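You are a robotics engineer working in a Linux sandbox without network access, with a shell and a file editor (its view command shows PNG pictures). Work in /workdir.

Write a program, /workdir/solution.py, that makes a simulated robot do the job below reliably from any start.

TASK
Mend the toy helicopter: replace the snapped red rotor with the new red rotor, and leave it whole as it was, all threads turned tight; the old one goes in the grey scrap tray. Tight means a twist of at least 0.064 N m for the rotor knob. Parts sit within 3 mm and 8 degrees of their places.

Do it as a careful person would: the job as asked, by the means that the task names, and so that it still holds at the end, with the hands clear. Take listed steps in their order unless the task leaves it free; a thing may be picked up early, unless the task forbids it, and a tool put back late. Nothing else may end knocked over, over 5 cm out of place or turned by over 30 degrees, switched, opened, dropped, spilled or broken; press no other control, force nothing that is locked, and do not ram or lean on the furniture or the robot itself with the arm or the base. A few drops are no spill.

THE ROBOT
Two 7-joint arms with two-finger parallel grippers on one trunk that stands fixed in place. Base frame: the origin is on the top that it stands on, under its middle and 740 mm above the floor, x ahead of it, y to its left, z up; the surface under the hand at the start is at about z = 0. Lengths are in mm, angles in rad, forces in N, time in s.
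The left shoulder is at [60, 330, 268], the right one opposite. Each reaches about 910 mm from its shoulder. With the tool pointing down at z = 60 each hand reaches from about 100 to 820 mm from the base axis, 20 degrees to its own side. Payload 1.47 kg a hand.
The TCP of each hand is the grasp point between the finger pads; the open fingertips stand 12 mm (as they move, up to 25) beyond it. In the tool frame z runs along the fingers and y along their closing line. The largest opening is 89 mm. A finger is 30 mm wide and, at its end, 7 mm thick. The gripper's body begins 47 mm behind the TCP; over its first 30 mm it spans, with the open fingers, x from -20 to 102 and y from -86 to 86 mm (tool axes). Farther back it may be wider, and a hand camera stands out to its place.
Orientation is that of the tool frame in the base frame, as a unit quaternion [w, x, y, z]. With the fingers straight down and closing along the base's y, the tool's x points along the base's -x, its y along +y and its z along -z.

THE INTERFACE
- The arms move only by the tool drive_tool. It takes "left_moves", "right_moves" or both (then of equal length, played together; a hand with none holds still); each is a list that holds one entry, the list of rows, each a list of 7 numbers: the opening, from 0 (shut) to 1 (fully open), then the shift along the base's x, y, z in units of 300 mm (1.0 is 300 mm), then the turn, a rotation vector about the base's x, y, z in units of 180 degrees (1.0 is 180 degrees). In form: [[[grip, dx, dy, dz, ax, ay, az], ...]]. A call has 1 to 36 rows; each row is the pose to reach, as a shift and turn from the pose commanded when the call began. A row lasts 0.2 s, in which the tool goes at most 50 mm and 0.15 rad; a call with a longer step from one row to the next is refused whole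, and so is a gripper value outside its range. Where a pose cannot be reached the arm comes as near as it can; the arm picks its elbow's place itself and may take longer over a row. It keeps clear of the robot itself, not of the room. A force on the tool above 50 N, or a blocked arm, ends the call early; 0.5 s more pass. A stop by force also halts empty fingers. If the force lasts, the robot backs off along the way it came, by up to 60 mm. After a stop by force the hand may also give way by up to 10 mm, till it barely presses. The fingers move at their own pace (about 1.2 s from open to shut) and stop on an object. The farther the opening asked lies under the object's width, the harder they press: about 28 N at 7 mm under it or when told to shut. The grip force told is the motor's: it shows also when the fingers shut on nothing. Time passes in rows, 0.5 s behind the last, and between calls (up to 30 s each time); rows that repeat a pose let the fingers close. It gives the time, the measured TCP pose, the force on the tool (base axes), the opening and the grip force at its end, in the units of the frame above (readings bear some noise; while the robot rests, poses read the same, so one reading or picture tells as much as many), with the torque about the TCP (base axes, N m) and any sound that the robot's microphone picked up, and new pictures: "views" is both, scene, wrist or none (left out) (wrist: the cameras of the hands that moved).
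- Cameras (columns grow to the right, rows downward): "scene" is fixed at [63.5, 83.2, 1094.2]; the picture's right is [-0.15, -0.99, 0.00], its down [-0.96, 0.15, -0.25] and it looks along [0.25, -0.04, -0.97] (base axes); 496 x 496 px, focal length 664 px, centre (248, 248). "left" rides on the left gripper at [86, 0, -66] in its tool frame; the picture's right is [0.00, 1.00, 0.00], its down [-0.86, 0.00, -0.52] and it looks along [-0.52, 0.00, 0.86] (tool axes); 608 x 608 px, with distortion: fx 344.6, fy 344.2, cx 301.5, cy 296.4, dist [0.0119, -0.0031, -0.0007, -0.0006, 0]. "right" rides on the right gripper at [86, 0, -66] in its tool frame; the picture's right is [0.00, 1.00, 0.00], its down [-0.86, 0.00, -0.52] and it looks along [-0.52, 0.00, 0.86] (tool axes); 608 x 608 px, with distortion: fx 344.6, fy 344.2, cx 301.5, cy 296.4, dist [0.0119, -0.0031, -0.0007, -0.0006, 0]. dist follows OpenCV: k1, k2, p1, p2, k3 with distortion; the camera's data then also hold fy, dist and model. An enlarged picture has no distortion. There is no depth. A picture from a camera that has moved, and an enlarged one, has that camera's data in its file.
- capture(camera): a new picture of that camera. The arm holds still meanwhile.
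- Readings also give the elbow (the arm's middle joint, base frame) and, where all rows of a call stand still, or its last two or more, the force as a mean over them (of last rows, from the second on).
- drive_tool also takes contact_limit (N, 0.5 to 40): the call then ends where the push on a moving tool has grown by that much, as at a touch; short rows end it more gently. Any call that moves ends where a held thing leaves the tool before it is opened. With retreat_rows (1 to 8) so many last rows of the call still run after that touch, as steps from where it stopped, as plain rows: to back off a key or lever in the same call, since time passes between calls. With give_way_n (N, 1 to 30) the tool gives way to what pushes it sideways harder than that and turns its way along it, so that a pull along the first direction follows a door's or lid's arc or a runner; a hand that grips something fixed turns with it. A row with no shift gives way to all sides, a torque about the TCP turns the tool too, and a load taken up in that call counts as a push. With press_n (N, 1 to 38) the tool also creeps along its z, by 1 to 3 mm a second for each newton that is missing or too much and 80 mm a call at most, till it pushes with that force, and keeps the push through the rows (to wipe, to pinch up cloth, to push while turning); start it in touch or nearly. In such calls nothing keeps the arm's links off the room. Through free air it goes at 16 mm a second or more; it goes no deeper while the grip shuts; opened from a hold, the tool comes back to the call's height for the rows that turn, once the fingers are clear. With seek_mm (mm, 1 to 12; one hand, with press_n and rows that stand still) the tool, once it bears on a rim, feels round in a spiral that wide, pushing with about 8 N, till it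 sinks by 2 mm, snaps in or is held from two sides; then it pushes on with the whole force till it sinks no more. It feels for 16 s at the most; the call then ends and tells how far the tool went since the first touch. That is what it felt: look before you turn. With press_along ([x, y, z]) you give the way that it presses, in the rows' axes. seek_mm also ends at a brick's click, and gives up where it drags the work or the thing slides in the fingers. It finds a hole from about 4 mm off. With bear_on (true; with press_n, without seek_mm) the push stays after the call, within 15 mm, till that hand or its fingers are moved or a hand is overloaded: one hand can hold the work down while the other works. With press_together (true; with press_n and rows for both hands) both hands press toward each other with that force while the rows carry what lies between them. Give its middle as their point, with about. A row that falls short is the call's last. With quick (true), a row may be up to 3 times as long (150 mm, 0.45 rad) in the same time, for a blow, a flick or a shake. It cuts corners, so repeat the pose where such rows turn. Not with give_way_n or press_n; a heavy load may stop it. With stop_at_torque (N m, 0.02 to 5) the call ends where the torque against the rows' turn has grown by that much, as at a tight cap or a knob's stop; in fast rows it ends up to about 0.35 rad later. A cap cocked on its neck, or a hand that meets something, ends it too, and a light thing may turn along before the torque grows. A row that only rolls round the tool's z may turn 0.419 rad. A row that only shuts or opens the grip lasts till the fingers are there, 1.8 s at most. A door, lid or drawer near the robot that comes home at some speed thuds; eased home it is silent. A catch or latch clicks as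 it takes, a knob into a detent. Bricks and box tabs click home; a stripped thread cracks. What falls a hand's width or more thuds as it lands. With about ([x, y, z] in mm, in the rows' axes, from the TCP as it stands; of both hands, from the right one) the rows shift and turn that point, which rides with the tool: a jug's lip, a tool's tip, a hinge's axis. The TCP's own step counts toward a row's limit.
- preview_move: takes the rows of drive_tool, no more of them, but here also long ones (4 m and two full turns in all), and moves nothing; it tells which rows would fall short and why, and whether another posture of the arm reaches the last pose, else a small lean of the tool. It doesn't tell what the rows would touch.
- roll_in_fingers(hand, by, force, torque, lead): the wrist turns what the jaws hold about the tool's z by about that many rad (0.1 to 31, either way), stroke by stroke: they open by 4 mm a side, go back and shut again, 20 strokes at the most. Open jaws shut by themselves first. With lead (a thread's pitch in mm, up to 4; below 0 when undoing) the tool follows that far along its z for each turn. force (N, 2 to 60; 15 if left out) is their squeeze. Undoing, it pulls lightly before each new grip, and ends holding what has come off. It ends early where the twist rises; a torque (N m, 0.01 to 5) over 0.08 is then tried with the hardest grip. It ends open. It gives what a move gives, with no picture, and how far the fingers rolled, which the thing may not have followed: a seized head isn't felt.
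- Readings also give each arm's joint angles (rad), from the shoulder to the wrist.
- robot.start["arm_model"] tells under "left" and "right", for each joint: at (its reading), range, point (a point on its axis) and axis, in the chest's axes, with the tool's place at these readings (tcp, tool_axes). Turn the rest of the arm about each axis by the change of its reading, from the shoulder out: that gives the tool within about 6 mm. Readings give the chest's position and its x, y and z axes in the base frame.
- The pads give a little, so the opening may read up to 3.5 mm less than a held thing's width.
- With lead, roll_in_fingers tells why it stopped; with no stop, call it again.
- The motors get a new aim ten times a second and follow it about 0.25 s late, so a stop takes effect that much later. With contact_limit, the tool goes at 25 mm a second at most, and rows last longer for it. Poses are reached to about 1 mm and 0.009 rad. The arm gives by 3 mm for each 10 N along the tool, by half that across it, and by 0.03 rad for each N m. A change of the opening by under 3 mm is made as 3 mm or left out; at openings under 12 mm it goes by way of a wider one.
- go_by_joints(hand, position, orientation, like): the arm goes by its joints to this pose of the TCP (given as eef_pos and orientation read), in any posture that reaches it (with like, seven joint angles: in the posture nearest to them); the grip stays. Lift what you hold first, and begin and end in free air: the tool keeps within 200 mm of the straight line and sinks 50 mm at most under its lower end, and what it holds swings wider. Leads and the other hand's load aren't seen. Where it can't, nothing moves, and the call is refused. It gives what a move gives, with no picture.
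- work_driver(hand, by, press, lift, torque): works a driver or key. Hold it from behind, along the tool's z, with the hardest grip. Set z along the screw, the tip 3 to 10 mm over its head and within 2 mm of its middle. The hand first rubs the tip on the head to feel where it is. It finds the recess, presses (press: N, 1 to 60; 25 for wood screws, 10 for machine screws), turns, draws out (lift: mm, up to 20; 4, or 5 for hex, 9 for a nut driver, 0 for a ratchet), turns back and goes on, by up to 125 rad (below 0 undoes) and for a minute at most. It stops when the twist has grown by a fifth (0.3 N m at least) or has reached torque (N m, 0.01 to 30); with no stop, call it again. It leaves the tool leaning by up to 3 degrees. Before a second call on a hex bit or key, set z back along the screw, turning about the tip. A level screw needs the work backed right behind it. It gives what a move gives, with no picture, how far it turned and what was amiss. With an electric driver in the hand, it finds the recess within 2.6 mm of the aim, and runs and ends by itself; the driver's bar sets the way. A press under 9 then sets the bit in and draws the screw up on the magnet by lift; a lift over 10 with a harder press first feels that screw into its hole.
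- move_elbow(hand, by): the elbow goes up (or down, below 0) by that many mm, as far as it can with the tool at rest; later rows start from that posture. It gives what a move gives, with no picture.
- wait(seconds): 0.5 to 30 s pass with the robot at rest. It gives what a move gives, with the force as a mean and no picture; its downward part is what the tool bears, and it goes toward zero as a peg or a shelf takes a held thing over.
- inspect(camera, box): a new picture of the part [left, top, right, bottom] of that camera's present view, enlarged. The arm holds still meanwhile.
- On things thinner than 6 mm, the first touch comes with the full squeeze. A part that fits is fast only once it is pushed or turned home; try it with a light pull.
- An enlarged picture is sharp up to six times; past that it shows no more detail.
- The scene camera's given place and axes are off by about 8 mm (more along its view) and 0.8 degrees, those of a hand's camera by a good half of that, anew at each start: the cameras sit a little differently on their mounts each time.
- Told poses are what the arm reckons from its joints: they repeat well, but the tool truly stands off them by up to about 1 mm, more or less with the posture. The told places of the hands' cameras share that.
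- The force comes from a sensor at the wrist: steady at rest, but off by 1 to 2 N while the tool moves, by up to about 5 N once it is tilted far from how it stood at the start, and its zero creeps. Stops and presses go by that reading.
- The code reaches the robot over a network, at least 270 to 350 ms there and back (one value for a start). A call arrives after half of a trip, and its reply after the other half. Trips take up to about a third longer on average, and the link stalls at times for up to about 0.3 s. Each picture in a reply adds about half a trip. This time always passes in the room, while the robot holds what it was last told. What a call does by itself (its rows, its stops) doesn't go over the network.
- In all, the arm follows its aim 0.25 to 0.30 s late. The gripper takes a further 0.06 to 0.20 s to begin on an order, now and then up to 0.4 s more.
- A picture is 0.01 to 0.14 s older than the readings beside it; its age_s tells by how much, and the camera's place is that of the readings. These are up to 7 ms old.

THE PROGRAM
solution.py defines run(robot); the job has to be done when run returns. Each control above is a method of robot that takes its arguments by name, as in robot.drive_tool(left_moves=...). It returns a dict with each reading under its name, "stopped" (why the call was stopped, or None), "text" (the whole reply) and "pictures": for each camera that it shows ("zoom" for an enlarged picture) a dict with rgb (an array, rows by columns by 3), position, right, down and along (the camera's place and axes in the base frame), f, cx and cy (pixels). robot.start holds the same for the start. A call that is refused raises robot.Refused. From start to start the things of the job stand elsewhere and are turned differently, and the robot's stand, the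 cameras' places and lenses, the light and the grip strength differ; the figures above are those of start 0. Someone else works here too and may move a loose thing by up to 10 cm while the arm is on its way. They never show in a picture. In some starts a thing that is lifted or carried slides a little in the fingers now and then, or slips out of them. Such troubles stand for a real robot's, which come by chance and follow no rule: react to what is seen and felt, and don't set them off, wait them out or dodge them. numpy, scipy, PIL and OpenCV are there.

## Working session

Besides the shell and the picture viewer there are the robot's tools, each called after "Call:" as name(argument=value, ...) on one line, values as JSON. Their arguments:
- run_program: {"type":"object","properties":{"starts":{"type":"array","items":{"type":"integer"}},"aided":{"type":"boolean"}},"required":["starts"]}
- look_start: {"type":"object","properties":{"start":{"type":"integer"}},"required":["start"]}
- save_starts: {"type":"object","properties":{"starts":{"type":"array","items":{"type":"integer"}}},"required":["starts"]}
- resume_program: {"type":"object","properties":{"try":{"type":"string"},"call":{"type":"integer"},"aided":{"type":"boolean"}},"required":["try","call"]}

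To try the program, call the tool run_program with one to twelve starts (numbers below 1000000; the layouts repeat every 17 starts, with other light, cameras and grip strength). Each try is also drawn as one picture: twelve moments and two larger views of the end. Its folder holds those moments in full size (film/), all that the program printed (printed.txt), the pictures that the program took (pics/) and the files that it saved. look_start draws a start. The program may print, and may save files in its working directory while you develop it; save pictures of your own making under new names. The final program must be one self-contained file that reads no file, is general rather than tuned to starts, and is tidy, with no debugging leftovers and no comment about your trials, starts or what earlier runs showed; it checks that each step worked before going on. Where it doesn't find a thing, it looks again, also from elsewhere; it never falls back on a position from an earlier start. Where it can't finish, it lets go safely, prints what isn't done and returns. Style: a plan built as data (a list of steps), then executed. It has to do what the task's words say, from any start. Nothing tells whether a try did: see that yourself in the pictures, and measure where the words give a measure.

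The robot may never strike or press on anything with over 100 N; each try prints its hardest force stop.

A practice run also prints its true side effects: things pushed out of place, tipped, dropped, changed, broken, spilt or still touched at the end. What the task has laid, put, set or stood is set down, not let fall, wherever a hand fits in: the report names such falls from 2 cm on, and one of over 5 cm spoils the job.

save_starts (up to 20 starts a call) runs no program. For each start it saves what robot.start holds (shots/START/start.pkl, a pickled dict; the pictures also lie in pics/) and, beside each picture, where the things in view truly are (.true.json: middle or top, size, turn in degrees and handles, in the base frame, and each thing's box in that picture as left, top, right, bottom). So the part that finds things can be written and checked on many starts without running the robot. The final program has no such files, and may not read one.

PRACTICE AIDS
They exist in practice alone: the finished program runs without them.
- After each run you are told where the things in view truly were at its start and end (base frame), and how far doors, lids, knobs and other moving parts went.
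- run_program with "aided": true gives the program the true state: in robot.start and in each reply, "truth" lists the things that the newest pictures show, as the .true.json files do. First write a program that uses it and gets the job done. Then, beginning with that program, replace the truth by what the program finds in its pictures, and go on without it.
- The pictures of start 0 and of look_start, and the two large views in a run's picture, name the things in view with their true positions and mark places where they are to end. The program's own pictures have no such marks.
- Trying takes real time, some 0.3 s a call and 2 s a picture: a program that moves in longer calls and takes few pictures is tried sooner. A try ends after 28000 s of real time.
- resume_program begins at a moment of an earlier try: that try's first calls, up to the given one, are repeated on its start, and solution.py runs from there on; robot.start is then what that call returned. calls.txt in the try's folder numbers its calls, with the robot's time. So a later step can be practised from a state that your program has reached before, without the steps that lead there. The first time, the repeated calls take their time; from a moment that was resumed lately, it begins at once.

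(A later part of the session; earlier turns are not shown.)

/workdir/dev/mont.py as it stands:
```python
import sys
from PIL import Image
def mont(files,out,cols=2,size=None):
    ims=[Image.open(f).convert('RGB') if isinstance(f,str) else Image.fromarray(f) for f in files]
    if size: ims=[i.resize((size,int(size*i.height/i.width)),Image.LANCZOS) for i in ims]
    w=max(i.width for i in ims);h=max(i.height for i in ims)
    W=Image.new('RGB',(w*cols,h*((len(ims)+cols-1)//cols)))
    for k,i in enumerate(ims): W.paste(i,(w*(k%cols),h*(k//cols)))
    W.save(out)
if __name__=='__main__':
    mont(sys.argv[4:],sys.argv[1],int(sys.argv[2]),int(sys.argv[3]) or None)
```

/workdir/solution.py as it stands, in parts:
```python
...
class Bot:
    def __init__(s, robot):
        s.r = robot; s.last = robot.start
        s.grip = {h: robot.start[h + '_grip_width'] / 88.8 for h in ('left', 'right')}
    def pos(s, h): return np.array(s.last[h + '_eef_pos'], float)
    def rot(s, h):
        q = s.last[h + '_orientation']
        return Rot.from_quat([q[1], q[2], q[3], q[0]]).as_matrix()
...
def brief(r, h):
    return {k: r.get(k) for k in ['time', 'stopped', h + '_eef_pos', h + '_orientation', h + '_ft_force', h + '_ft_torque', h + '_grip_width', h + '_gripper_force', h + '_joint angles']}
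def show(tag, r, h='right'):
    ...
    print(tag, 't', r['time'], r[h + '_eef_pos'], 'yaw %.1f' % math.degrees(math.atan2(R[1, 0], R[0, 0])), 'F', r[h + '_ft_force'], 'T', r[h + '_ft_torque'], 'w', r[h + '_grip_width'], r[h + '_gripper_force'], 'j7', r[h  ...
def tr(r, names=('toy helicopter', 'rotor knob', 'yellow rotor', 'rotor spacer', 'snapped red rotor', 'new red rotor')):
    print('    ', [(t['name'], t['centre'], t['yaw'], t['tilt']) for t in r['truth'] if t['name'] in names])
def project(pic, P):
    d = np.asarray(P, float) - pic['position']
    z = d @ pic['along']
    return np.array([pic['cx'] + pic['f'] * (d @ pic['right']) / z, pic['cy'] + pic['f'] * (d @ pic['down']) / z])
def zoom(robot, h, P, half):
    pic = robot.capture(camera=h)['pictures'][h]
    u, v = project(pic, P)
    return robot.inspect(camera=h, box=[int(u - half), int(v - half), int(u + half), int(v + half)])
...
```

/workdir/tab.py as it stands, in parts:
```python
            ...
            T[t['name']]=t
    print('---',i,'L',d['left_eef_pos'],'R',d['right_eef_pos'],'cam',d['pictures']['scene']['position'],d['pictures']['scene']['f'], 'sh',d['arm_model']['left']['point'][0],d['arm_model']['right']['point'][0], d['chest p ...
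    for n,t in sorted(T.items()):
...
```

View /workdir/pics/m.png

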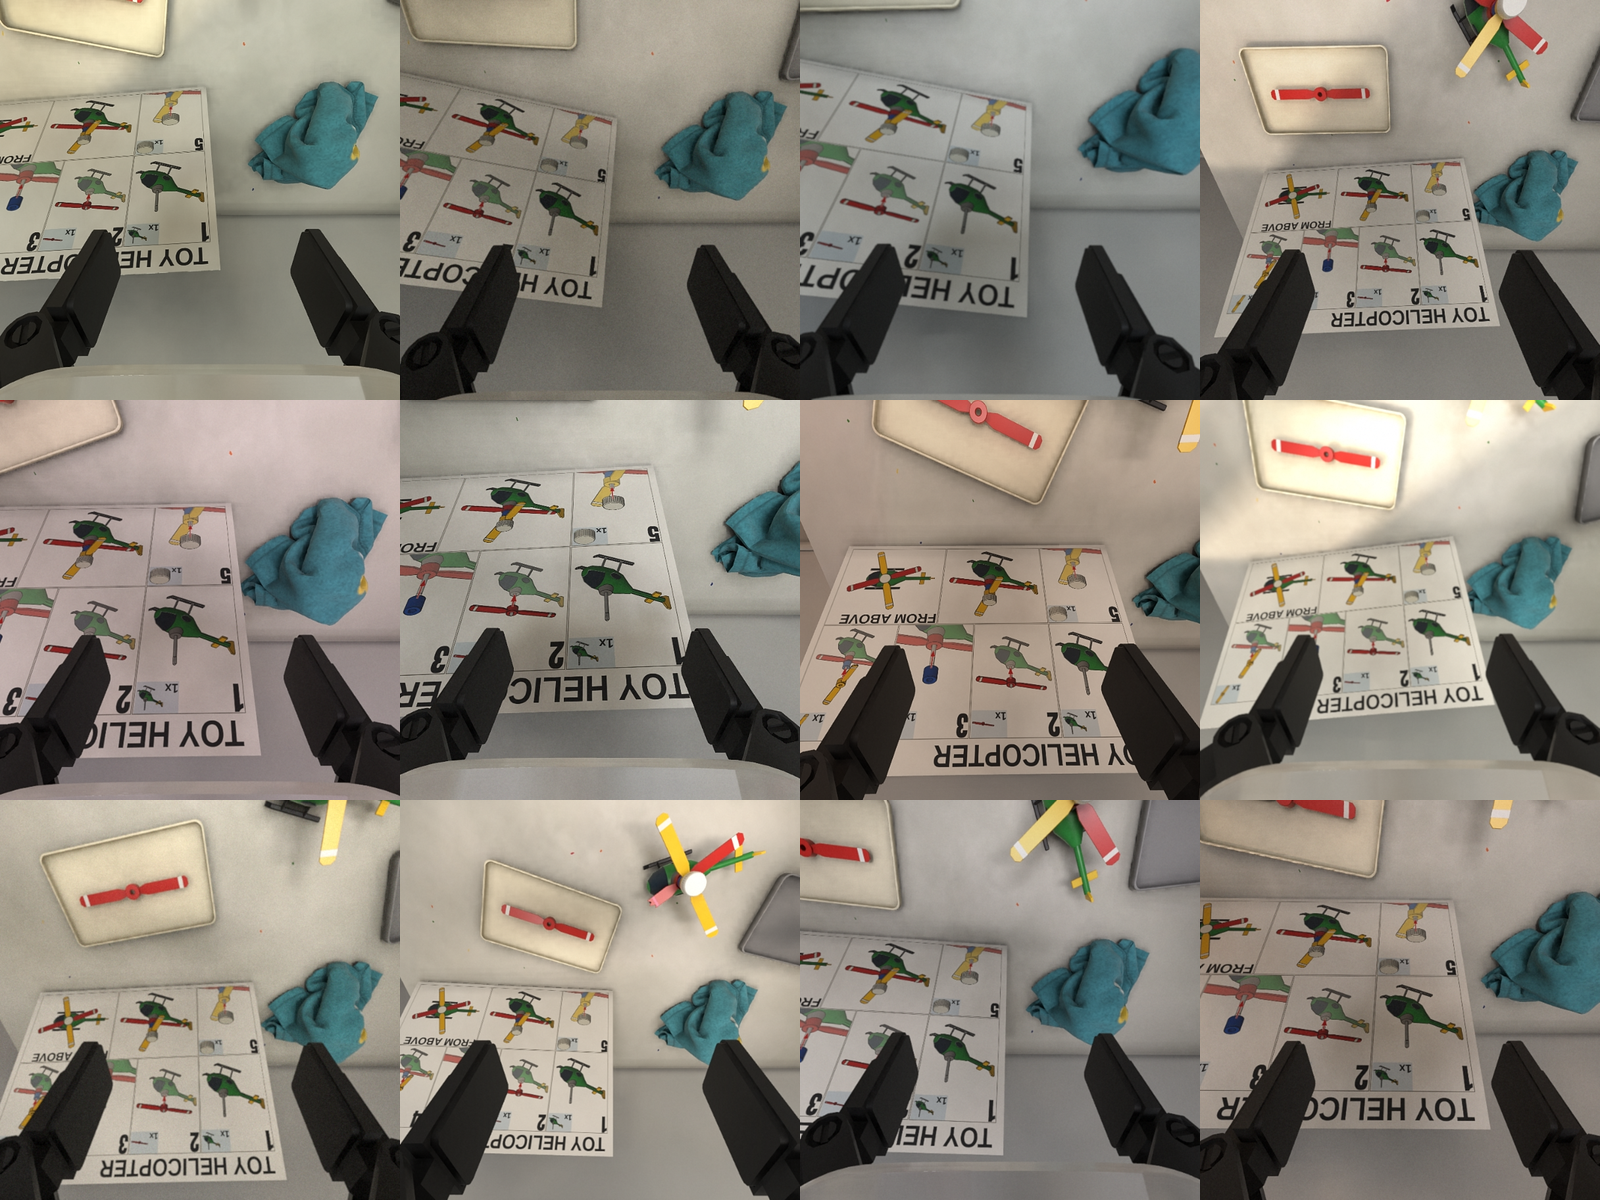

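```bash
cd /workdir/dev && df -h /workdir | tail -1 && cat > log.py <<'E'

# ---- development logging ----
import pickle as _pk
class _Log:
    def __init__(s, robot):
        s._r = robot; s.start = robot.start; s.Refused = robot.Refused; s.items = [('start', {}, s._slim(robot.start), '')]; s.tag = ''
    def _slim(s, r):
        r = dict(r)
        r['pictures'] = {c: {**{k: v for k, v in p.items() if k != 'rgb'}, 'png': cv2.imencode('.png', p['rgb'])[1].tobytes()} for c, p in r.get('pictures', {}).items()}
        return r
    def __getattr__(s, name):
        f = getattr(s._r, name)
        def g(**k):
            r = f(**k); s.items.append((name, k, s._slim(r), s.tag)); return r
        return g
    def save(s):
        _pk.dump(s.items, open('log.pkl', 'wb'))
_run = run
def run(robot):
    lg = _Log(robot)
    try: _run(lg)
    finally: lg.save()
E
cat > a1.py <<'E'
import math
import numpy as np
import cv2
from scipy.spatial.transform import Rotation as Rot
D = math.radians
def wrap(a): return (a + math.pi) % (2 * math.pi) - math.pi
def frame(yaw, lean=0.0):
    x = np.array([math.cos(yaw), math.sin(yaw), 0.0]); z = np.array([0, 0, -1.0])
    return np.column_stack([x, np.cross(z, x), z]) @ Rot.from_rotvec([0, lean, 0]).as_matrix()
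class Arm:
    def __init__(s, robot, hand):
        s.robot, s.hand = robot, hand
        s.reading = robot.start
        s.shoulder = np.array(robot.start['arm_model'][hand]['point'][0][:2])
        s.p, s.R, s.opening, s.n = s.pos(), s.rot(), 88.8, 1
        j7 = s.get('joint angles')[6] * (1 if hand == 'left' else -1)
        guess = s.bearing(s.p) + j7
        s.yaw = guess + wrap(math.atan2(s.R[1, 0], s.R[0, 0]) - guess); s.lean = 0.0
    def get(s, k): return s.reading[f'{s.hand}_{k}']
    def pos(s): return np.array(s.get('eef_pos'), float)
    def rot(s):
        w, x, y, z = s.get('orientation'); return Rot.from_quat([x, y, z, w]).as_matrix()
    def bearing(s, p): return math.atan2(p[1] - s.shoulder[1], p[0] - s.shoulder[0])
    def play(s, poses, free=True, **k):
        rows = [[float(v) for v in (min(1, g / 88.8), *((p - s.p) / 300), *(Rot.from_matrix(frame(y, l) @ s.R.T).as_rotvec() / math.pi))] for p, y, l, g in poses]
        s.reading = s.robot.drive_tool(**{s.hand + '_moves': [rows]}, **k)
        p, s.yaw, s.lean, s.opening = poses[-1]; s.p = np.array(p, float); s.R = frame(s.yaw, s.lean)
        err = s.pos() - s.p
        if s.reading['stopped'] or (free and np.linalg.norm(err) > 2.5):
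            print('!!! off', np.round(err, 1), s.reading['text'].replace('\n', ' | ')[-400:], s.get('joint angles'))
        elif free:
            s.n = min(s.n + 1, 8); s.p = s.p + err / s.n
    def go(s, p=None, yaw=None, lean=None, opening=None, step=45, hold=0, free=True):
        p = s.p if p is None else np.array(p, float)
        yaw = s.yaw if yaw is None else s.bearing(p) + wrap(yaw - s.bearing(p))
        lean = s.lean if lean is None else lean
        g = s.opening if opening is None else opening
        n = max(1, math.ceil(np.linalg.norm(p - s.p) / step), math.ceil(math.hypot(yaw - s.yaw, lean - s.lean) / 0.14))
        poses = [(s.p + (p - s.p) * i / n, s.yaw + (yaw - s.yaw) * i / n, s.lean + (lean - s.lean) * i / n, g) for i in range(1, n + 1)]
        poses += [poses[-1]] * hold
        for i in range(0, len(poses), 36): s.play(poses[i:i + 36], free)
    def show(s, tag):
        print(tag, 't', s.reading['time'], s.get('eef_pos'), 'cmd', np.round(s.p, 1), 'yaw %.0f' % math.degrees(s.yaw), 'F', s.get('ft_force'), 'T', s.get('ft_torque'), 'w', s.get('grip_width'), s.get('gripper_force'), [l for l in s.reading['text'].split('\n') if not l.startswith(('left', 'right', 'chest', 'time'))])
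def project(pic, P):
    d = np.asarray(P, float) - pic['position']; z = d @ pic['along']
    return np.array([pic['cx'] + pic['f'] * (d @ pic['right']) / z, pic['cy'] + pic['f'] * (d @ pic['down']) / z])
def run(robot):
    T = {}
    def upd(r):
        for t in r['truth']: T[t['name']] = t
    def tr(*names): print('    ', [(n, T[n]['centre'], T[n]['yaw'], T[n]['tilt']) for n in names if n in T])
    def look(arm, tag, P=None, half=100):
        robot.tag = tag
        r = robot.capture(camera=arm.hand); upd(r)
        if P is not None:
            u, v = project(r['pictures'][arm.hand], P)
            robot.inspect(camera=arm.hand, box=[int(u - half), int(v - half), int(u + half), int(v + half)])
        robot.tag = ''
    upd(robot.start)
    R, L = Arm(robot, 'right'), Arm(robot, 'left')
    L.go([L.p[0], L.p[1], 350]); L.go([340, 440, 350], yaw=D(0)); look(L, 'lsurvey')
    R.go([R.p[0], R.p[1], 350]); R.go([230, -60, 350], yaw=D(0)); look(R, 'survey')
    N = np.array(T['new red rotor']['centre']) + [0, 0, 7]
    for k, (yaw, z, dx) in enumerate([(0, 180, 0), (0, 60, 0), (-90, 60, 0), (90, 60, 0), (160, 60, 0), (90, 60, -80)]):
        R.go(N + [dx * math.cos(D(yaw)), dx * math.sin(D(yaw)), z], yaw=D(yaw), opening=88.8 if k < 4 else 45); look(R, 'cal', N, 60)
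    R.go(R.p + [0, 0, 130])
    K = np.array(T['rotor knob']['centre'])
    R.go([K[0], K[1], 210], yaw=R.bearing(K), opening=42); look(R, 'knob_far', K)
    K = np.array(T['rotor knob']['centre'])
    a0, span = R.bearing(K) - D(135), D(260)
    z = 138.0
    R.go([K[0], K[1], z + 10], yaw=a0)
    for k in range(16):
        p = np.array([K[0], K[1], z]); dz = np.array([0, 0, 12.0 if k == 0 else 4.0])
        R.go(p); 
        R.go(opening=0); z0 = R.pos()[2]
        n = 12
        R.play([(p - dz * i / 3, a0, 0, 0) for i in (1, 2, 3)] + [(p - dz, a0 + span * i / n, 0, 0) for i in range(1, n + 1)], free=False); R.show('turned')
        z += 0.72
        p = np.array([K[0], K[1], z])
        R.play([(p - dz * .5, a0 + span, 0, 0), (p, a0 + span, 0, 0), (p + [0, 0, 4], a0 + span, 0, 0), (p + [0, 0, 4], a0 + span, 0, 0), (p + [0, 0, 4], a0 + span, 0, 0)], free=False); R.show('lifted')
        look(R, 'lifted'); tr('toy helicopter', 'rotor knob', 'yellow rotor')
        if T['toy helicopter']['centre'][2] < 62.5 and T['rotor knob']['centre'][2] > 119 + (z - 138) + 1.6: break
        R.play([(p, a0 + span, 0, 0)] * 2 + [(p, a0 + span, 0, 42)] + [(p, a0 + span * (1 - i / n), 0, 42) for i in range(1, n + 1)])
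        K = np.array(T['rotor knob']['centre'])
    R.go(R.p + [0, 0, 30]); look(R, 'knob_up', [K[0], K[1], 135], 100)
E
cat a1.py log.py > ../solution.py
```

```text
/dev/vda        252G  1.5G   80G   2% /
```

Call:
run_program(starts=[16], aided=true)

```text
start 16: the program ran to its end; ended at 168 s after 85 calls; force stops 0; side effects: heli knob is still touched; picture: runs/010_start16/film.png
truly, at the start (base frame, mm): toy helicopter middle [340.0, 154.0, 61.0], turned -62.0 degrees; new red rotor middle [384.0, -108.0, 11.0], turned -73.0 degrees; rotor spacer middle [357.0, 121.0, 88.0], turned -62.0 degrees; yellow rotor middle [357.0, 121.0, 103.0], turned 46.0 degrees; rotor knob middle [357.0, 121.0, 119.0], turned -62.0 degrees; snapped red rotor middle [345.0, 131.0, 73.0], turned -42.0 degrees; heli tray left top [338.0, 392.0, 4.0], turned -108.0 degrees; helicopter leaflet middle [620.0, -117.0, 133.0], turned -94.0 degrees; grey scrap tray middle [338.0, 392.0, 10.0], turned -108.0 degrees; teal painting t-shirt middle [563.0, 271.0, 37.0], its own corners (two of the hem, then the upper outer ends) [[483.0, 272.0, 2.0], [557.0, 282.0, 1.0], [612.0, 177.0, 1.0], [509.0, 354.0, 1.0]], the middle of its top edge [647.0, 257.0, 5.0], 19% lying open; cream spares tray middle [384.0, -108.0, 7.0], turned -73.0 degrees
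truly, at the end (base frame, mm): toy helicopter middle [332.0, 147.0, 61.0], turned -47.0 degrees; new red rotor middle [384.0, -108.0, 11.0], turned -73.0 degrees; rotor spacer middle [358.0, 121.0, 88.0], turned -47.0 degrees; yellow rotor middle [358.0, 121.0, 103.0], turned 60.0 degrees; rotor knob middle [357.0, 120.0, 159.0], turned 108.0 degrees; snapped red rotor middle [344.0, 128.0, 73.0], turned -27.0 degrees; heli tray left top [338.0, 392.0, 4.0], turned -108.0 degrees; cream spares tray middle [384.0, -108.0, 7.0], turned -73.0 degrees; teal painting t-shirt middle [563.0, 271.0, 37.0], its own corners (two of the hem, then the upper outer ends) [[483.0, 272.0, 2.0], [557.0, 282.0, 1.0], [612.0, 177.0, 1.0], [509.0, 354.0, 1.0]], the middle of its top edge [647.0, 257.0, 5.0], 19% lying open; grey scrap tray middle [338.0, 392.0, 10.0], turned -108.0 degrees; helicopter leaflet middle [620.0, -117.0, 133.0], turned -94.0 degrees
 0), ('yellow rotor', [357.0, 120.0, 107.0], 52.0, 0)]
turned t 95.3 [358.1, 121.5, 140.8] cmd [357.  120.  136.2] yaw 182 F [0.9, -1.4, 9.4] T [-0.08, 0.07, -0.02] w 27.6 27.4 []
lifted t 97.2 [356.9, 120.5, 144.3] cmd [357.  120.  144.9] yaw 182 F [-0.2, -0.4, -1.0] T [0.07, -0.03, 0.0] w 27.6 28.1 []
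     [('toy helicopter', [334.0, 150.0, 64.0], -53.0, 0), ('rotor knob', [357.0, 120.0, 125.0], -112.0, 0), ('yellow rotor', [357.0, 120.0, 107.0], 54.0, 0)]
turned t 108.8 [356.7, 122.0, 141.7] cmd [357.  120.  136.9] yaw 182 F [-1.3, -2.2, 8.6] T [-0.03, 0.04, -0.02] w 27.2 28.5 []
lifted t 110.8 [356.8, 119.9, 145.4] cmd [357.  120.  145.6] yaw 182 F [-0.5, -0.5, -1.0] T [0.07, -0.08, 0.0] w 27.2 28.6 []
     [('toy helicopter', [334.0, 148.0, 64.0], -51.0, 0), ('rotor knob', [357.0, 120.0, 126.0], 148.0, 0), ('yellow rotor', [358.0, 120.0, 107.0], 56.0, 0)]
turned t 122.3 [357.0, 121.2, 142.4] cmd [357.  120.  137.6] yaw 182 F [-1.2, -2.7, 9.7] T [0.01, 0.01, -0.02] w 27.6 27.7 []
lifted t 124.2 [357.1, 120.6, 145.9] cmd [357.  120.  146.3] yaw 182 F [0.0, -0.4, -0.9] T [0.05, 0.0, 0.0] w 27.6 27.6 []
     [('toy helicopter', [334.0, 148.0, 64.0], -50.0, 0), ('rotor knob', [357.0, 120.0, 126.0], 48.0, 0), ('yellow rotor', [358.0, 120.0, 107.0], 57.0, 0)]
turned t 135.7 [356.9, 121.7, 143.1] cmd [357.  120.  138.3] yaw 182 F [-1.5, -2.8, 9.6] T [-0.05, -0.03, -0.02] w 28.1 27.8 []
lifted t 137.6 [356.5, 119.7, 146.6] cmd [357. 120. 147.] yaw 182 F [0.0, -0.4, -1.2] T [0.06, 0.0, 0.0] w 28.1 28.1 []
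     [('toy helicopter', [333.0, 148.0, 64.0], -49.0, 0), ('rotor knob', [357.0, 120.0, 127.0], -52.0, 0), ('yellow rotor', [357.0, 120.0, 107.0], 58.0, 0)]
turned t 149.3 [357.2, 121.0, 143.5] cmd [357. 120. 139.] yaw 182 F [-0.8, -1.6, 7.6] T [0.09, 0.13, -0.02] w 27.6 27.8 []
lifted t 151.2 [357.3, 119.7, 146.9] cmd [357.  120.  147.8] yaw 182 F [-0.1, -0.5, -1.3] T [0.08, -0.02, 0.0] w 27.6 27.4 []
     [('toy helicopter', [332.0, 147.0, 64.0], -48.0, 0), ('rotor knob', [357.0, 120.0, 128.0], -152.0, 0), ('yellow rotor', [358.0, 120.0, 107.0], 59.0, 0)]
turned t 162.8 [357.3, 121.6, 144.3] cmd [357.  120.  139.8] yaw 182 F [-0.9, -0.4, 9.3] T [0.05, 0.12, -0.01] w 27.6 28.0 []
lifted t 164.7 [357.2, 120.0, 148.5] cmd [357.  120.  148.5] yaw 182 F [-0.1, -0.5, 0.3] T [0.08, -0.02, -0.01] w 27.6 27.8 []
     [('toy helicopter', [332.0, 147.0, 61.0], -47.0, 0), ('rotor knob', [357.0, 120.0, 129.0], 108.0, 0), ('yellow rotor', [358.0, 121.0, 103.0], 60.0, 0)]
```

```bash
cd /workdir; D=$(ls -d runs/* | tail -1); ls $D; head -12 $D/printed.txt | cut -c1-260
```

```text
calls.txt
film
film.png
log.pkl
pics
printed.txt
solution.py
turned t 55.0 [358.5, 123.6, 135.9] cmd [357. 121. 126.] yaw 182 F [-0.1, -1.3, 17.1] T [-0.08, -0.04, 0.0] w 27.6 28.0 []
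lifted t 57.0 [357.3, 120.7, 142.4] cmd [357.  121.  142.7] yaw 182 F [-0.2, 0.1, -1.4] T [-0.03, -0.04, 0.0] w 27.6 27.7 []
     [('toy helicopter', [339.0, 152.0, 67.0], -60.0, 1), ('rotor knob', [357.0, 121.0, 126.0], -172.0, 1), ('yellow rotor', [357.0, 121.0, 110.0], 48.0, 1)]
turned t 68.5 [357.9, 122.3, 139.4] cmd [357.  121.  134.7] yaw 182 F [0.9, -1.7, 9.0] T [-0.09, 0.03, -0.01] w 28.1 28.1 []
lifted t 70.3 [356.7, 120.6, 142.9] cmd [357.  121.  143.4] yaw 182 F [-0.1, -0.3, -1.1] T [0.04, -0.01, 0.0] w 28.1 27.1 []
     [('toy helicopter', [337.0, 152.0, 64.0], -58.0, 0), ('rotor knob', [356.0, 120.0, 123.0], 88.0, 0), ('yellow rotor', [357.0, 120.0, 107.0], 49.0, 0)]
turned t 81.8 [355.3, 121.0, 139.9] cmd [356.  120.  135.4] yaw 182 F [-1.8, -1.3, 7.8] T [-0.01, 0.04, -0.01] w 28.1 27.5 []
lifted t 83.7 [356.1, 119.7, 143.5] cmd [356.  120.  144.2] yaw 182 F [-0.5, 0.2, -0.9] T [-0.04, -0.08, 0.0] w 28.1 28.2 []
     [('toy helicopter', [336.0, 150.0, 64.0], -55.0, 0), ('rotor knob', [357.0, 120.0, 124.0], -12.0, 0), ('yellow rotor', [357.0, 120.0, 107.0], 52.0, 0)]
turned t 95.3 [358.1, 121.5, 140.8] cmd [357.  120.  136.2] yaw 182 F [0.9, -1.4, 9.4] T [-0.08, 0.07, -0.02] w 27.6 27.4 []
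lifted t 97.2 [356.9, 120.5, 144.3] cmd [357.  120.  144.9] yaw 182 F [-0.2, -0.4, -1.0] T [0.07, -0.03, 0.0] w 27.6 28.1 []
     [('toy helicopter', [334.0, 150.0, 64.0], -53.0, 0), ('rotor knob', [357.0, 120.0, 125.0], -112.0, 0), ('yellow rotor', [357.0, 120.0, 107.0], 54.0, 0)]
```

```bash
cd /workdir; cat > dev/lg.py <<'E'
import pickle,numpy as np,cv2,glob,sys
from scipy.spatial.transform import Rotation as Rot
sys.path.insert(0,'/workdir/dev')
from mont import mont
np.set_printoptions(suppress=True,precision=3,linewidth=200)
def load(run):
    d=glob.glob(f'/workdir/runs/{run:03d}_*')[0]
    L=pickle.load(open(d+'/log.pkl','rb'))
    for name,k,r,tag in L:
        for c,p in r['pictures'].items():
            p['rgb']=cv2.imdecode(np.frombuffer(p.pop('png'),np.uint8),1)
    return L
def pics(L,tag=None):
    out=[];last=None
    for i,(name,k,r,t) in enumerate(L):
        if 'right_eef_pos' in r: last=r
        for c,p in r['pictures'].items():
            if name!='start' and (tag is None or t==tag): out.append(dict(p,cam=c,hand=k.get('camera'),tag=t,i=i,reading=last,truth={x['name']:x for x in r.get('truth',[])}))
    return out
E
cd dev; python3 -c "
from lg import *
L=load(10)
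for i,(n,k,r,t) in enumerate(L[24:36]):
    print(i+24,n,t,r.get('time'),r.get('right_eef_pos'),r.get('right_ft_force'),r.get('right_grip_width'),r.get('right_joint angles'))
for p in pics(L)[:18]:
    r=p['reading'];h=p['hand'];q=r[h+'_orientation'];R=Rot.from_quat([*q[1:],q[0]]).as_matrix()
    if p['cam']!='zoom': print(p['tag'],h,np.round(R.T@(p['position']-r[h+'_eef_pos']),1),r[h+'_eef_pos'],R[:,0],r[h+'_joint angles'])
P=pics(L)
mont([P[i]['rgb'] for i in (0,1,5,13,-2,-1)],'../pics/m.png',3)
"
```

```text
24 inspect cal None None None None None
25 drive_tool  40.3 [383.9, -187.5, 207.9] [-0.4, 0.1, 0.6] 45.2 [-0.091, -0.421, 0.466, 2.468, 0.211, 1.058, -1.335]
26 drive_tool  42.8 [357.4, 121.5, 209.1] [-0.4, 0.1, 0.3] 42.4 [0.234, 0.368, 0.871, 1.768, -0.304, 1.152, 0.208]
27 capture knob_far None None None None None
28 inspect knob_far None None None None None
29 drive_tool  48.3 [357.3, 120.3, 147.7] [0.0, 0.0, 0.1] 42.4 [0.567, 0.347, 0.466, 1.874, -0.187, 0.963, 2.484]
30 drive_tool  49.4 [357.1, 120.9, 138.4] [-0.4, -0.1, 0.1] 42.4 [0.572, 0.36, 0.461, 1.887, -0.199, 0.939, 2.491]
31 drive_tool  51.1 [356.9, 120.8, 138.4] [-0.3, 0.0, 0.1] 28.1 [0.572, 0.36, 0.461, 1.888, -0.199, 0.939, 2.491]
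32 drive_tool  55.0 [358.5, 123.6, 135.9] [-0.1, -1.3, 17.1] 27.6 [-0.037, 0.778, 1.272, 1.84, -0.822, 1.161, -1.651]
33 drive_tool  57.0 [357.3, 120.7, 142.4] [-0.2, 0.1, -1.4] 27.6 [-0.045, 0.768, 1.283, 1.834, -0.803, 1.182, -1.662]
34 capture lifted None None None None None
35 drive_tool  61.8 [357.8, 120.6, 138.5] [-0.3, 0.0, 0.4] 41.6 [0.527, 0.368, 0.51, 1.881, -0.215, 0.946, 2.505]
lsurvey left [ 86.4  -0.1 -66.6] [340.4, 440.1, 349.6] [ 1.    -0.004  0.004] [-0.124, -0.613, -0.173, 2.231, -0.099, 1.515, -0.264]
survey right [ 86.4   0.2 -65.8] [230.1, -60.3, 349.9] [ 1.    -0.004  0.004] [0.152, -0.691, 0.578, 2.171, 0.354, 1.574, 0.623]
cal right [ 86.1   0.8 -66. ] [384.1, -108.0, 197.9] [1. 0. 0.] [-0.033, -0.271, 0.6, 2.361, 0.178, 1.011, 0.456]
cal right [ 86.    0.8 -65.5] [384.2, -107.2, 78.8] [1.    0.    0.002] [-0.058, 0.016, 0.66, 2.513, -0.019, 0.616, 0.618]
cal right [ 87.    0.2 -65.5] [384.4, -108.0, 77.6] [-0.001 -1.     0.001] [-0.012, 0.019, 0.611, 2.515, -0.023, 0.613, 2.19]
cal right [ 85.9  -0.3 -65.5] [384.7, -107.9, 77.8] [0.003 1.    0.004] [-0.009, 0.016, 0.606, 2.517, -0.014, 0.607, -0.96]
cal right [ 86.1  -0.5 -65.7] [384.0, -107.9, 77.7] [-0.941  0.337  0.003] [-0.009, 0.016, 0.607, 2.517, -0.01, 0.611, -2.192]
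cal right [ 86.   -0.1 -65.7] [383.8, -188.5, 78.0] [0.003 1.    0.   ] [-0.106, -0.122, 0.531, 2.653, 0.112, 0.597, -1.237]
knob_far right [ 85.2  -0.  -65.7] [357.4, 121.5, 209.1] [ 0.549  0.836 -0.004] [0.234, 0.368, 0.871, 1.768, -0.304, 1.152, 0.208]
lifted right [ 86.7  -0.6 -65.9] [357.3, 120.7, 142.4] [-1.    -0.028 -0.   ] [-0.045, 0.768, 1.283, 1.834, -0.803, 1.182, -1.662]
lifted right [ 86.5  -0.8 -65.9] [356.7, 120.6, 142.9] [-1.    -0.026 -0.004] [-0.049, 0.768, 1.29, 1.838, -0.808, 1.18, -1.655]
```

View /workdir/pics/m.png

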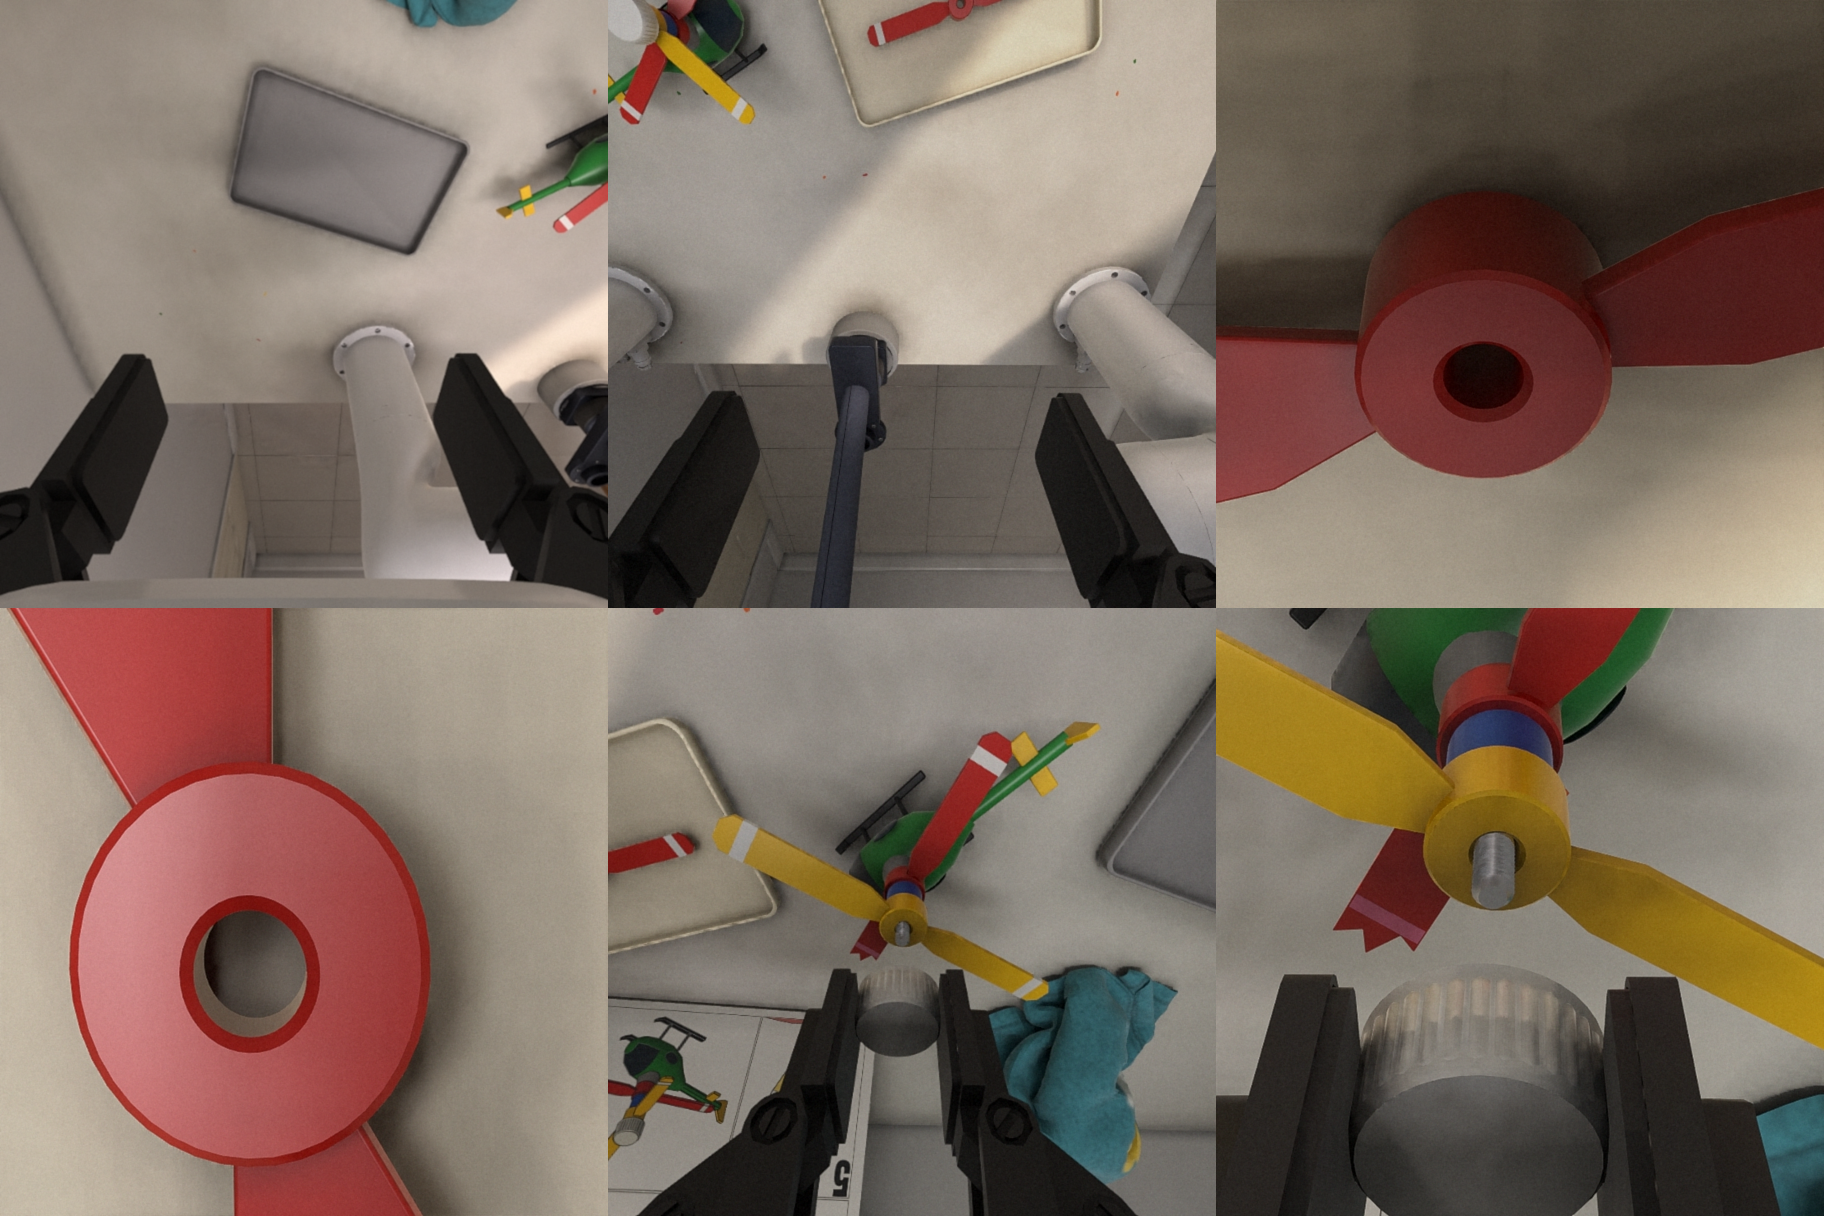

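```bash
cd /workdir/dev && python3 - <<'E'
s=open('a1.py').read()
head=s[:s.index("    upd(robot.start)")]
body='''    upd(robot.start)
    robot.start.update(robot.wait(seconds=0.5)); robot.start.setdefault('arm_model', {'left': {'point': [[60, 330]]}, 'right': {'point': [[60, -330]]}})
    R, L = Arm(robot, 'right'), Arm(robot, 'left')
    R.opening = 0
    upd(robot.start)
    M = np.array([357.3, 120.5, 0])
    TIP = 25.2
    def setdown(arm, p, name):
        arm.go(p + [0, 0, 6]); f0 = arm.get('ft_force')[2]
        for d in (0, -1.5, -3, -4.5):
            arm.go(p + [0, 0, d], free=False, hold=2); arm.show('set')
            if arm.get('ft_force')[2] - f0 > 1.2: break
        z = arm.pos()[2]
        arm.go([p[0], p[1], z], free=False); arm.go(opening=45); look(arm, 'set_' + name, [p[0], p[1], z - 18], 80)
        arm.go([p[0], p[1], z + 35]); look(arm, 'table_' + name, [p[0], p[1], z - 18], 70)
        return np.array([p[0], p[1], z])
    def pull(arm, name, zb, yaw):
        arm.go(M + [0, 0, 190], yaw=yaw, opening=45)
        arm.go(M + [0, 0, 155]); look(arm, 'stack_' + name, M + [0, 0, zb + 15], 70)
        arm.go(M + [0, 0, zb + 2 + TIP]); look(arm, 'pre_' + name, M + [0, 0, zb + 10], 80)
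        arm.go(opening=0); arm.show('shut')
        arm.go(M + [0, 0, 121 + 20 + 2 + TIP], step=15); arm.show('pulled'); look(arm, 'held_' + name, M + [0, 0, 130], 100)
        if name != 'spacer':
            arm.go(arm.p + arm.R @ [0, 22, 0]); look(arm, 'heldside_' + name, M + [0, 0, 130], 110)
        tr('toy helicopter', 'yellow rotor', 'rotor spacer', 'snapped red rotor')
    R.go([357, 120, 190]); R.go([240, -40, 190], yaw=D(60))
    PK = setdown(R, np.array([240, -40, 144.3 - 117.3]), 'knob')
    R.go([240, -40, 190])
    pull(R, 'yellow', 96, D(60))
    R.go([200, -150, 190], yaw=D(90))
    PY = setdown(R, np.array([200, -150, 2 + TIP]), 'yellow')
    R.go([200, -150, 190])
    pull(R, 'spacer', 80, D(63))
    R.go([240, 30, 190], yaw=D(60))
    PS = setdown(R, np.array([240, 30, 2 + TIP]), 'spacer')
    R.go([240, 30, 200]); R.go([250, -150, 250]); look(R, 'parked')
    L.go([357, 200, 250], yaw=D(-27))
    pull(L, 'old', 66, D(-27))
    L.go([338, 392, 190], yaw=D(-108 + 180))
    setdown(L, np.array([338, 392, 4 + 2 + TIP]), 'old')
    L.go([338, 392, 200]); L.go([340, 440, 350], yaw=0); look(L, 'scrap')
    for yaw in (153, 63):
        R.go(M + [0, 0, 200], yaw=D(yaw))
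        R.go(M + [0, 0, 160]); look(R, 'bare', M + [0, 0, 95], 80)
    R.go(M + [0, 0, 200])
'''
open('a2.py','w').write(head+body)
E
cat a2.py log.py > ../solution.py
```

```text
(no output)
```

Call:
resume_program(try="010_start16", call=85, aided=true)

```text
start 16: the program ran to its end; ended at 296 s after 104 calls; force stops 0; side effects: none; picture: runs/011_start16/film.png
truly, at the start (base frame, mm): toy helicopter middle [340.0, 154.0, 61.0], turned -62.0 degrees; new red rotor middle [384.0, -108.0, 11.0], turned -73.0 degrees; rotor spacer middle [357.0, 121.0, 88.0], turned -62.0 degrees; yellow rotor middle [357.0, 121.0, 103.0], turned 46.0 degrees; rotor knob middle [357.0, 121.0, 119.0], turned -62.0 degrees; snapped red rotor middle [345.0, 131.0, 73.0], turned -42.0 degrees; heli tray left top [338.0, 392.0, 4.0], turned -108.0 degrees; helicopter leaflet middle [620.0, -117.0, 133.0], turned -94.0 degrees; grey scrap tray middle [338.0, 392.0, 10.0], turned -108.0 degrees; teal painting t-shirt middle [563.0, 271.0, 37.0], its own corners (two of the hem, then the upper outer ends) [[483.0, 272.0, 2.0], [557.0, 282.0, 1.0], [612.0, 177.0, 1.0], [509.0, 354.0, 1.0]], the middle of its top edge [647.0, 257.0, 5.0], 19% lying open; cream spares tray middle [384.0, -108.0, 7.0], turned -73.0 degrees
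truly, at the end (base frame, mm): toy helicopter middle [332.0, 147.0, 61.0], turned -47.0 degrees; new red rotor middle [384.0, -108.0, 11.0], turned -73.0 degrees; rotor spacer middle [241.0, 31.0, 8.0], turned -51.0 degrees; yellow rotor middle [200.0, -149.0, 7.0], turned 90.0 degrees; rotor knob middle [240.0, -40.0, 8.0], turned -14.0 degrees; snapped red rotor middle [334.0, 377.0, 11.0], turned 72.0 degrees; heli tray left top [338.0, 392.0, 4.0], turned -108.0 degrees; teal painting t-shirt middle [563.0, 271.0, 37.0], its own corners (two of the hem, then the upper outer ends) [[483.0, 272.0, 2.0], [557.0, 282.0, 1.0], [612.0, 177.0, 1.0], [509.0, 354.0, 1.0]], the middle of its top edge [647.0, 257.0, 5.0], 19% lying open; cream spares tray middle [384.0, -108.0, 7.0], turned -73.0 degrees; grey scrap tray middle [338.0, 392.0, 10.0], turned -108.0 degrees; helicopter leaflet middle [620.0, -117.0, 133.0], turned -94.0 degrees
set t 177.3 [240.0, -40.0, 26.5] cmd [240. -40.  27.] yaw 60 F [0.0, -0.8, 0.3] T [0.12, -0.01, 0.0] w 27.6 28.0 []
set t 178.8 [240.0, -40.1, 25.7] cmd [240.  -40.   25.5] yaw 60 F [0.0, -0.6, 0.2] T [0.08, 0.0, -0.01] w 27.6 28.4 []
set t 180.3 [239.9, -39.7, 25.3] cmd [240. -40.  24.] yaw 60 F [-1.8, -3.1, 7.3] T [-0.03, 0.0, -0.02] w 27.6 27.9 []
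shut t 195.9 [357.2, 120.5, 123.2] cmd [357.4 120.5 123.2] yaw 60 F [-0.2, -0.2, 0.6] T [0.03, -0.03, -0.01] w 20.8 27.9 []
pulled t 197.4 [357.4, 121.2, 168.7] cmd [357.3 120.6 168.3] yaw 60 F [-0.1, -0.2, 0.1] T [0.02, -0.03, -0.01] w 20.8 27.7 []
     [('toy helicopter', [332.0, 148.0, 61.0], -47.0, 0), ('yellow rotor', [377.0, 110.0, 148.0], 60.0, 0), ('rotor spacer', [358.0, 122.0, 88.0], -48.0, 0), ('snapped red rotor', [344.0, 129.0, 73.0], -27.0, 0)]
set t 206.9 [200.0, -150.4, 27.5] cmd [ 200.  -150.    27.2] yaw 90 F [0.0, -0.3, 0.5] T [0.05, -0.01, 0.0] w 20.8 27.8 []
set t 208.4 [200.3, -150.0, 27.0] cmd [ 200.  -150.    25.7] yaw 90 F [-0.9, -1.3, 4.9] T [0.07, 0.01, 0.0] w 20.8 27.9 []
shut t 227.1 [357.4, 120.6, 106.8] cmd [357.3 120.5 107.1] yaw 63 F [-0.4, -0.6, 0.5] T [0.09, -0.07, -0.01] w 17.2 27.7 []
pulled t 229.0 [357.2, 119.9, 168.3] cmd [357.3 120.4 168.2] yaw 63 F [-0.4, -0.6, 0.4] T [0.09, -0.06, -0.02] w 17.2 28.0 []
     [('toy helicopter', [332.0, 148.0, 61.0], -47.0, 0), ('yellow rotor', [200.0, -149.0, 7.0], 90.0, 0), ('rotor spacer', [358.0, 121.0, 149.0], -48.0, 0), ('snapped red rotor', [344.0, 129.0, 73.0], -27.0, 2)]
set t 235.7 [240.8, 30.2, 26.8] cmd [240.   30.   27.2] yaw 60 F [-0.3, -0.5, 0.4] T [0.08, -0.05, 0.0] w 17.2 27.7 []
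set t 237.2 [240.9, 30.5, 26.5] cmd [240.   30.   25.7] yaw 60 F [0.0, -0.4, 2.4] T [0.09, -0.02, 0.0] w 17.2 27.8 []
shut t 258.7 [357.0, 120.3, 93.7] cmd [357.2 120.4  93.3] yaw -27 F [0.4, -0.3, 0.0] T [0.04, 0.05, 0.0] w 20.8 27.9 []
pulled t 260.7 [357.0, 120.4, 168.5] cmd [357.3 120.5 168.2] yaw -27 F [0.4, -0.4, -0.3] T [0.06, 0.06, -0.01] w 20.8 28.3 []
     [('toy helicopter', [332.0, 147.0, 61.0], -47.0, 0), ('yellow rotor', [200.0, -149.0, 7.0], 90.0, 0), ('rotor spacer', [241.0, 31.0, 8.0], -51.0, 0), ('snapped red rotor', [333.0, 107.0, 147.0], -26.0, 2)]
set t 270.6 [337.8, 391.7, 31.2] cmd [338.  392.   31.2] yaw 72 F [0.4, -0.3, 0.2] T [0.04, 0.07, 0.0] w 20.8 27.7 []
set t 272.0 [338.1, 391.8, 31.0] cmd [338.  392.   29.7] yaw 72 F [-0.7, -0.2, 2.9] T [-0.02, 0.08, -0.03] w 20.8 28.4 []
```

```bash
cd /workdir; D=$(ls -d runs/* | tail -1); head -12 $D/printed.txt | cut -c1-260
```

```text
set t 177.3 [240.0, -40.0, 26.5] cmd [240. -40.  27.] yaw 60 F [0.0, -0.8, 0.3] T [0.12, -0.01, 0.0] w 27.6 28.0 []
set t 178.8 [240.0, -40.1, 25.7] cmd [240.  -40.   25.5] yaw 60 F [0.0, -0.6, 0.2] T [0.08, 0.0, -0.01] w 27.6 28.4 []
set t 180.3 [239.9, -39.7, 25.3] cmd [240. -40.  24.] yaw 60 F [-1.8, -3.1, 7.3] T [-0.03, 0.0, -0.02] w 27.6 27.9 []
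shut t 195.9 [357.2, 120.5, 123.2] cmd [357.4 120.5 123.2] yaw 60 F [-0.2, -0.2, 0.6] T [0.03, -0.03, -0.01] w 20.8 27.9 []
pulled t 197.4 [357.4, 121.2, 168.7] cmd [357.3 120.6 168.3] yaw 60 F [-0.1, -0.2, 0.1] T [0.02, -0.03, -0.01] w 20.8 27.7 []
     [('toy helicopter', [332.0, 148.0, 61.0], -47.0, 0), ('yellow rotor', [377.0, 110.0, 148.0], 60.0, 0), ('rotor spacer', [358.0, 122.0, 88.0], -48.0, 0), ('snapped red rotor', [344.0, 129.0, 73.0], -27.0, 0)]
set t 206.9 [200.0, -150.4, 27.5] cmd [ 200.  -150.    27.2] yaw 90 F [0.0, -0.3, 0.5] T [0.05, -0.01, 0.0] w 20.8 27.8 []
set t 208.4 [200.3, -150.0, 27.0] cmd [ 200.  -150.    25.7] yaw 90 F [-0.9, -1.3, 4.9] T [0.07, 0.01, 0.0] w 20.8 27.9 []
shut t 227.1 [357.4, 120.6, 106.8] cmd [357.3 120.5 107.1] yaw 63 F [-0.4, -0.6, 0.5] T [0.09, -0.07, -0.01] w 17.2 27.7 []
pulled t 229.0 [357.2, 119.9, 168.3] cmd [357.3 120.4 168.2] yaw 63 F [-0.4, -0.6, 0.4] T [0.09, -0.06, -0.02] w 17.2 28.0 []
     [('toy helicopter', [332.0, 148.0, 61.0], -47.0, 0), ('yellow rotor', [200.0, -149.0, 7.0], 90.0, 0), ('rotor spacer', [358.0, 121.0, 149.0], -48.0, 0), ('snapped red rotor', [344.0, 129.0, 73.0], -27.0, 2)]
set t 235.7 [240.8, 30.2, 26.8] cmd [240.   30.   27.2] yaw 60 F [-0.3, -0.5, 0.4] T [0.08, -0.05, 0.0] w 17.2 27.7 []
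```

```bash
cd /workdir/dev; python3 -c "
from lg import *
L=load(11)
P=[p for p in pics(L) if p['cam']=='zoom']
print([(i,p['tag']) for i,p in enumerate(P)])
mont([p['rgb'] for p in P],'../pics/m.png',6,320)
for i,(n,k,r,t) in enumerate(L[:12]):
    print(i,n,t,r.get('time'),r.get('right_eef_pos'),r.get('right_ft_force'),[(x['centre'],x['tilt'],x['foot_top_z']) for x in r.get('truth',[]) if x['name']=='rotor knob'])
"
```

```text
[(0, 'set_knob'), (1, 'table_knob'), (2, 'stack_yellow'), (3, 'pre_yellow'), (4, 'held_yellow'), (5, 'heldside_yellow'), (6, 'set_yellow'), (7, 'table_yellow'), (8, 'stack_spacer'), (9, 'pre_spacer'), (10, 'held_spacer'), (11, 'set_spacer'), (12, 'table_spacer'), (13, 'stack_old'), (14, 'pre_old'), (15, 'held_old'), (16, 'heldside_old'), (17, 'set_old'), (18, 'table_old'), (19, 'bare'), (20, 'bare')]
0 start  167.2 [356.9, 119.8, 178.3] [0.3, -0.3, 0.0] [([357.0, 120.0, 159.0], 0, [151.0, 166.0])]
1 wait  168.7 [356.9, 119.8, 178.3] [0.2, -0.2, 0.1] [([357.0, 120.0, 159.0], 0, [151.0, 166.0])]
2 drive_tool  169.8 [356.7, 120.3, 190.4] [-0.3, -0.6, 0.4] [([357.0, 120.0, 171.0], 0, [163.0, 178.0])]
3 drive_tool  173.9 [240.6, -40.2, 190.1] [0.1, -0.4, 0.3] [([241.0, -40.0, 173.0], 0, [166.0, 181.0])]
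4 drive_tool  175.8 [240.2, -40.4, 32.8] [-0.1, -0.4, 0.2] [([240.0, -41.0, 16.0], 0, [9.0, 24.0])]
5 drive_tool  177.3 [240.0, -40.0, 26.5] [0.0, -0.8, 0.3] [([240.0, -40.0, 10.0], 0, [3.0, 18.0])]
6 drive_tool  178.8 [240.0, -40.1, 25.7] [0.0, -0.6, 0.2] [([240.0, -40.0, 9.0], 0, [2.0, 17.0])]
7 drive_tool  180.3 [239.9, -39.7, 25.3] [-1.8, -3.1, 7.3] [([240.0, -40.0, 9.0], 0, [1.0, 16.0])]
8 drive_tool  181.3 [239.9, -39.6, 25.4] [-0.1, -0.7, 1.4] [([240.0, -40.0, 9.0], 0, [1.0, 16.0])]
9 drive_tool  182.8 [240.0, -39.6, 25.3] [-0.2, -0.7, 0.5] [([240.0, -40.0, 8.0], 0, [0.0, 15.0])]
10 capture set_knob None None None [([240.0, -40.0, 8.0], 0, [0.0, 15.0])]
11 inspect set_knob None None None [([240.0, -40.0, 8.0], 0, [0.0, 15.0])]
```

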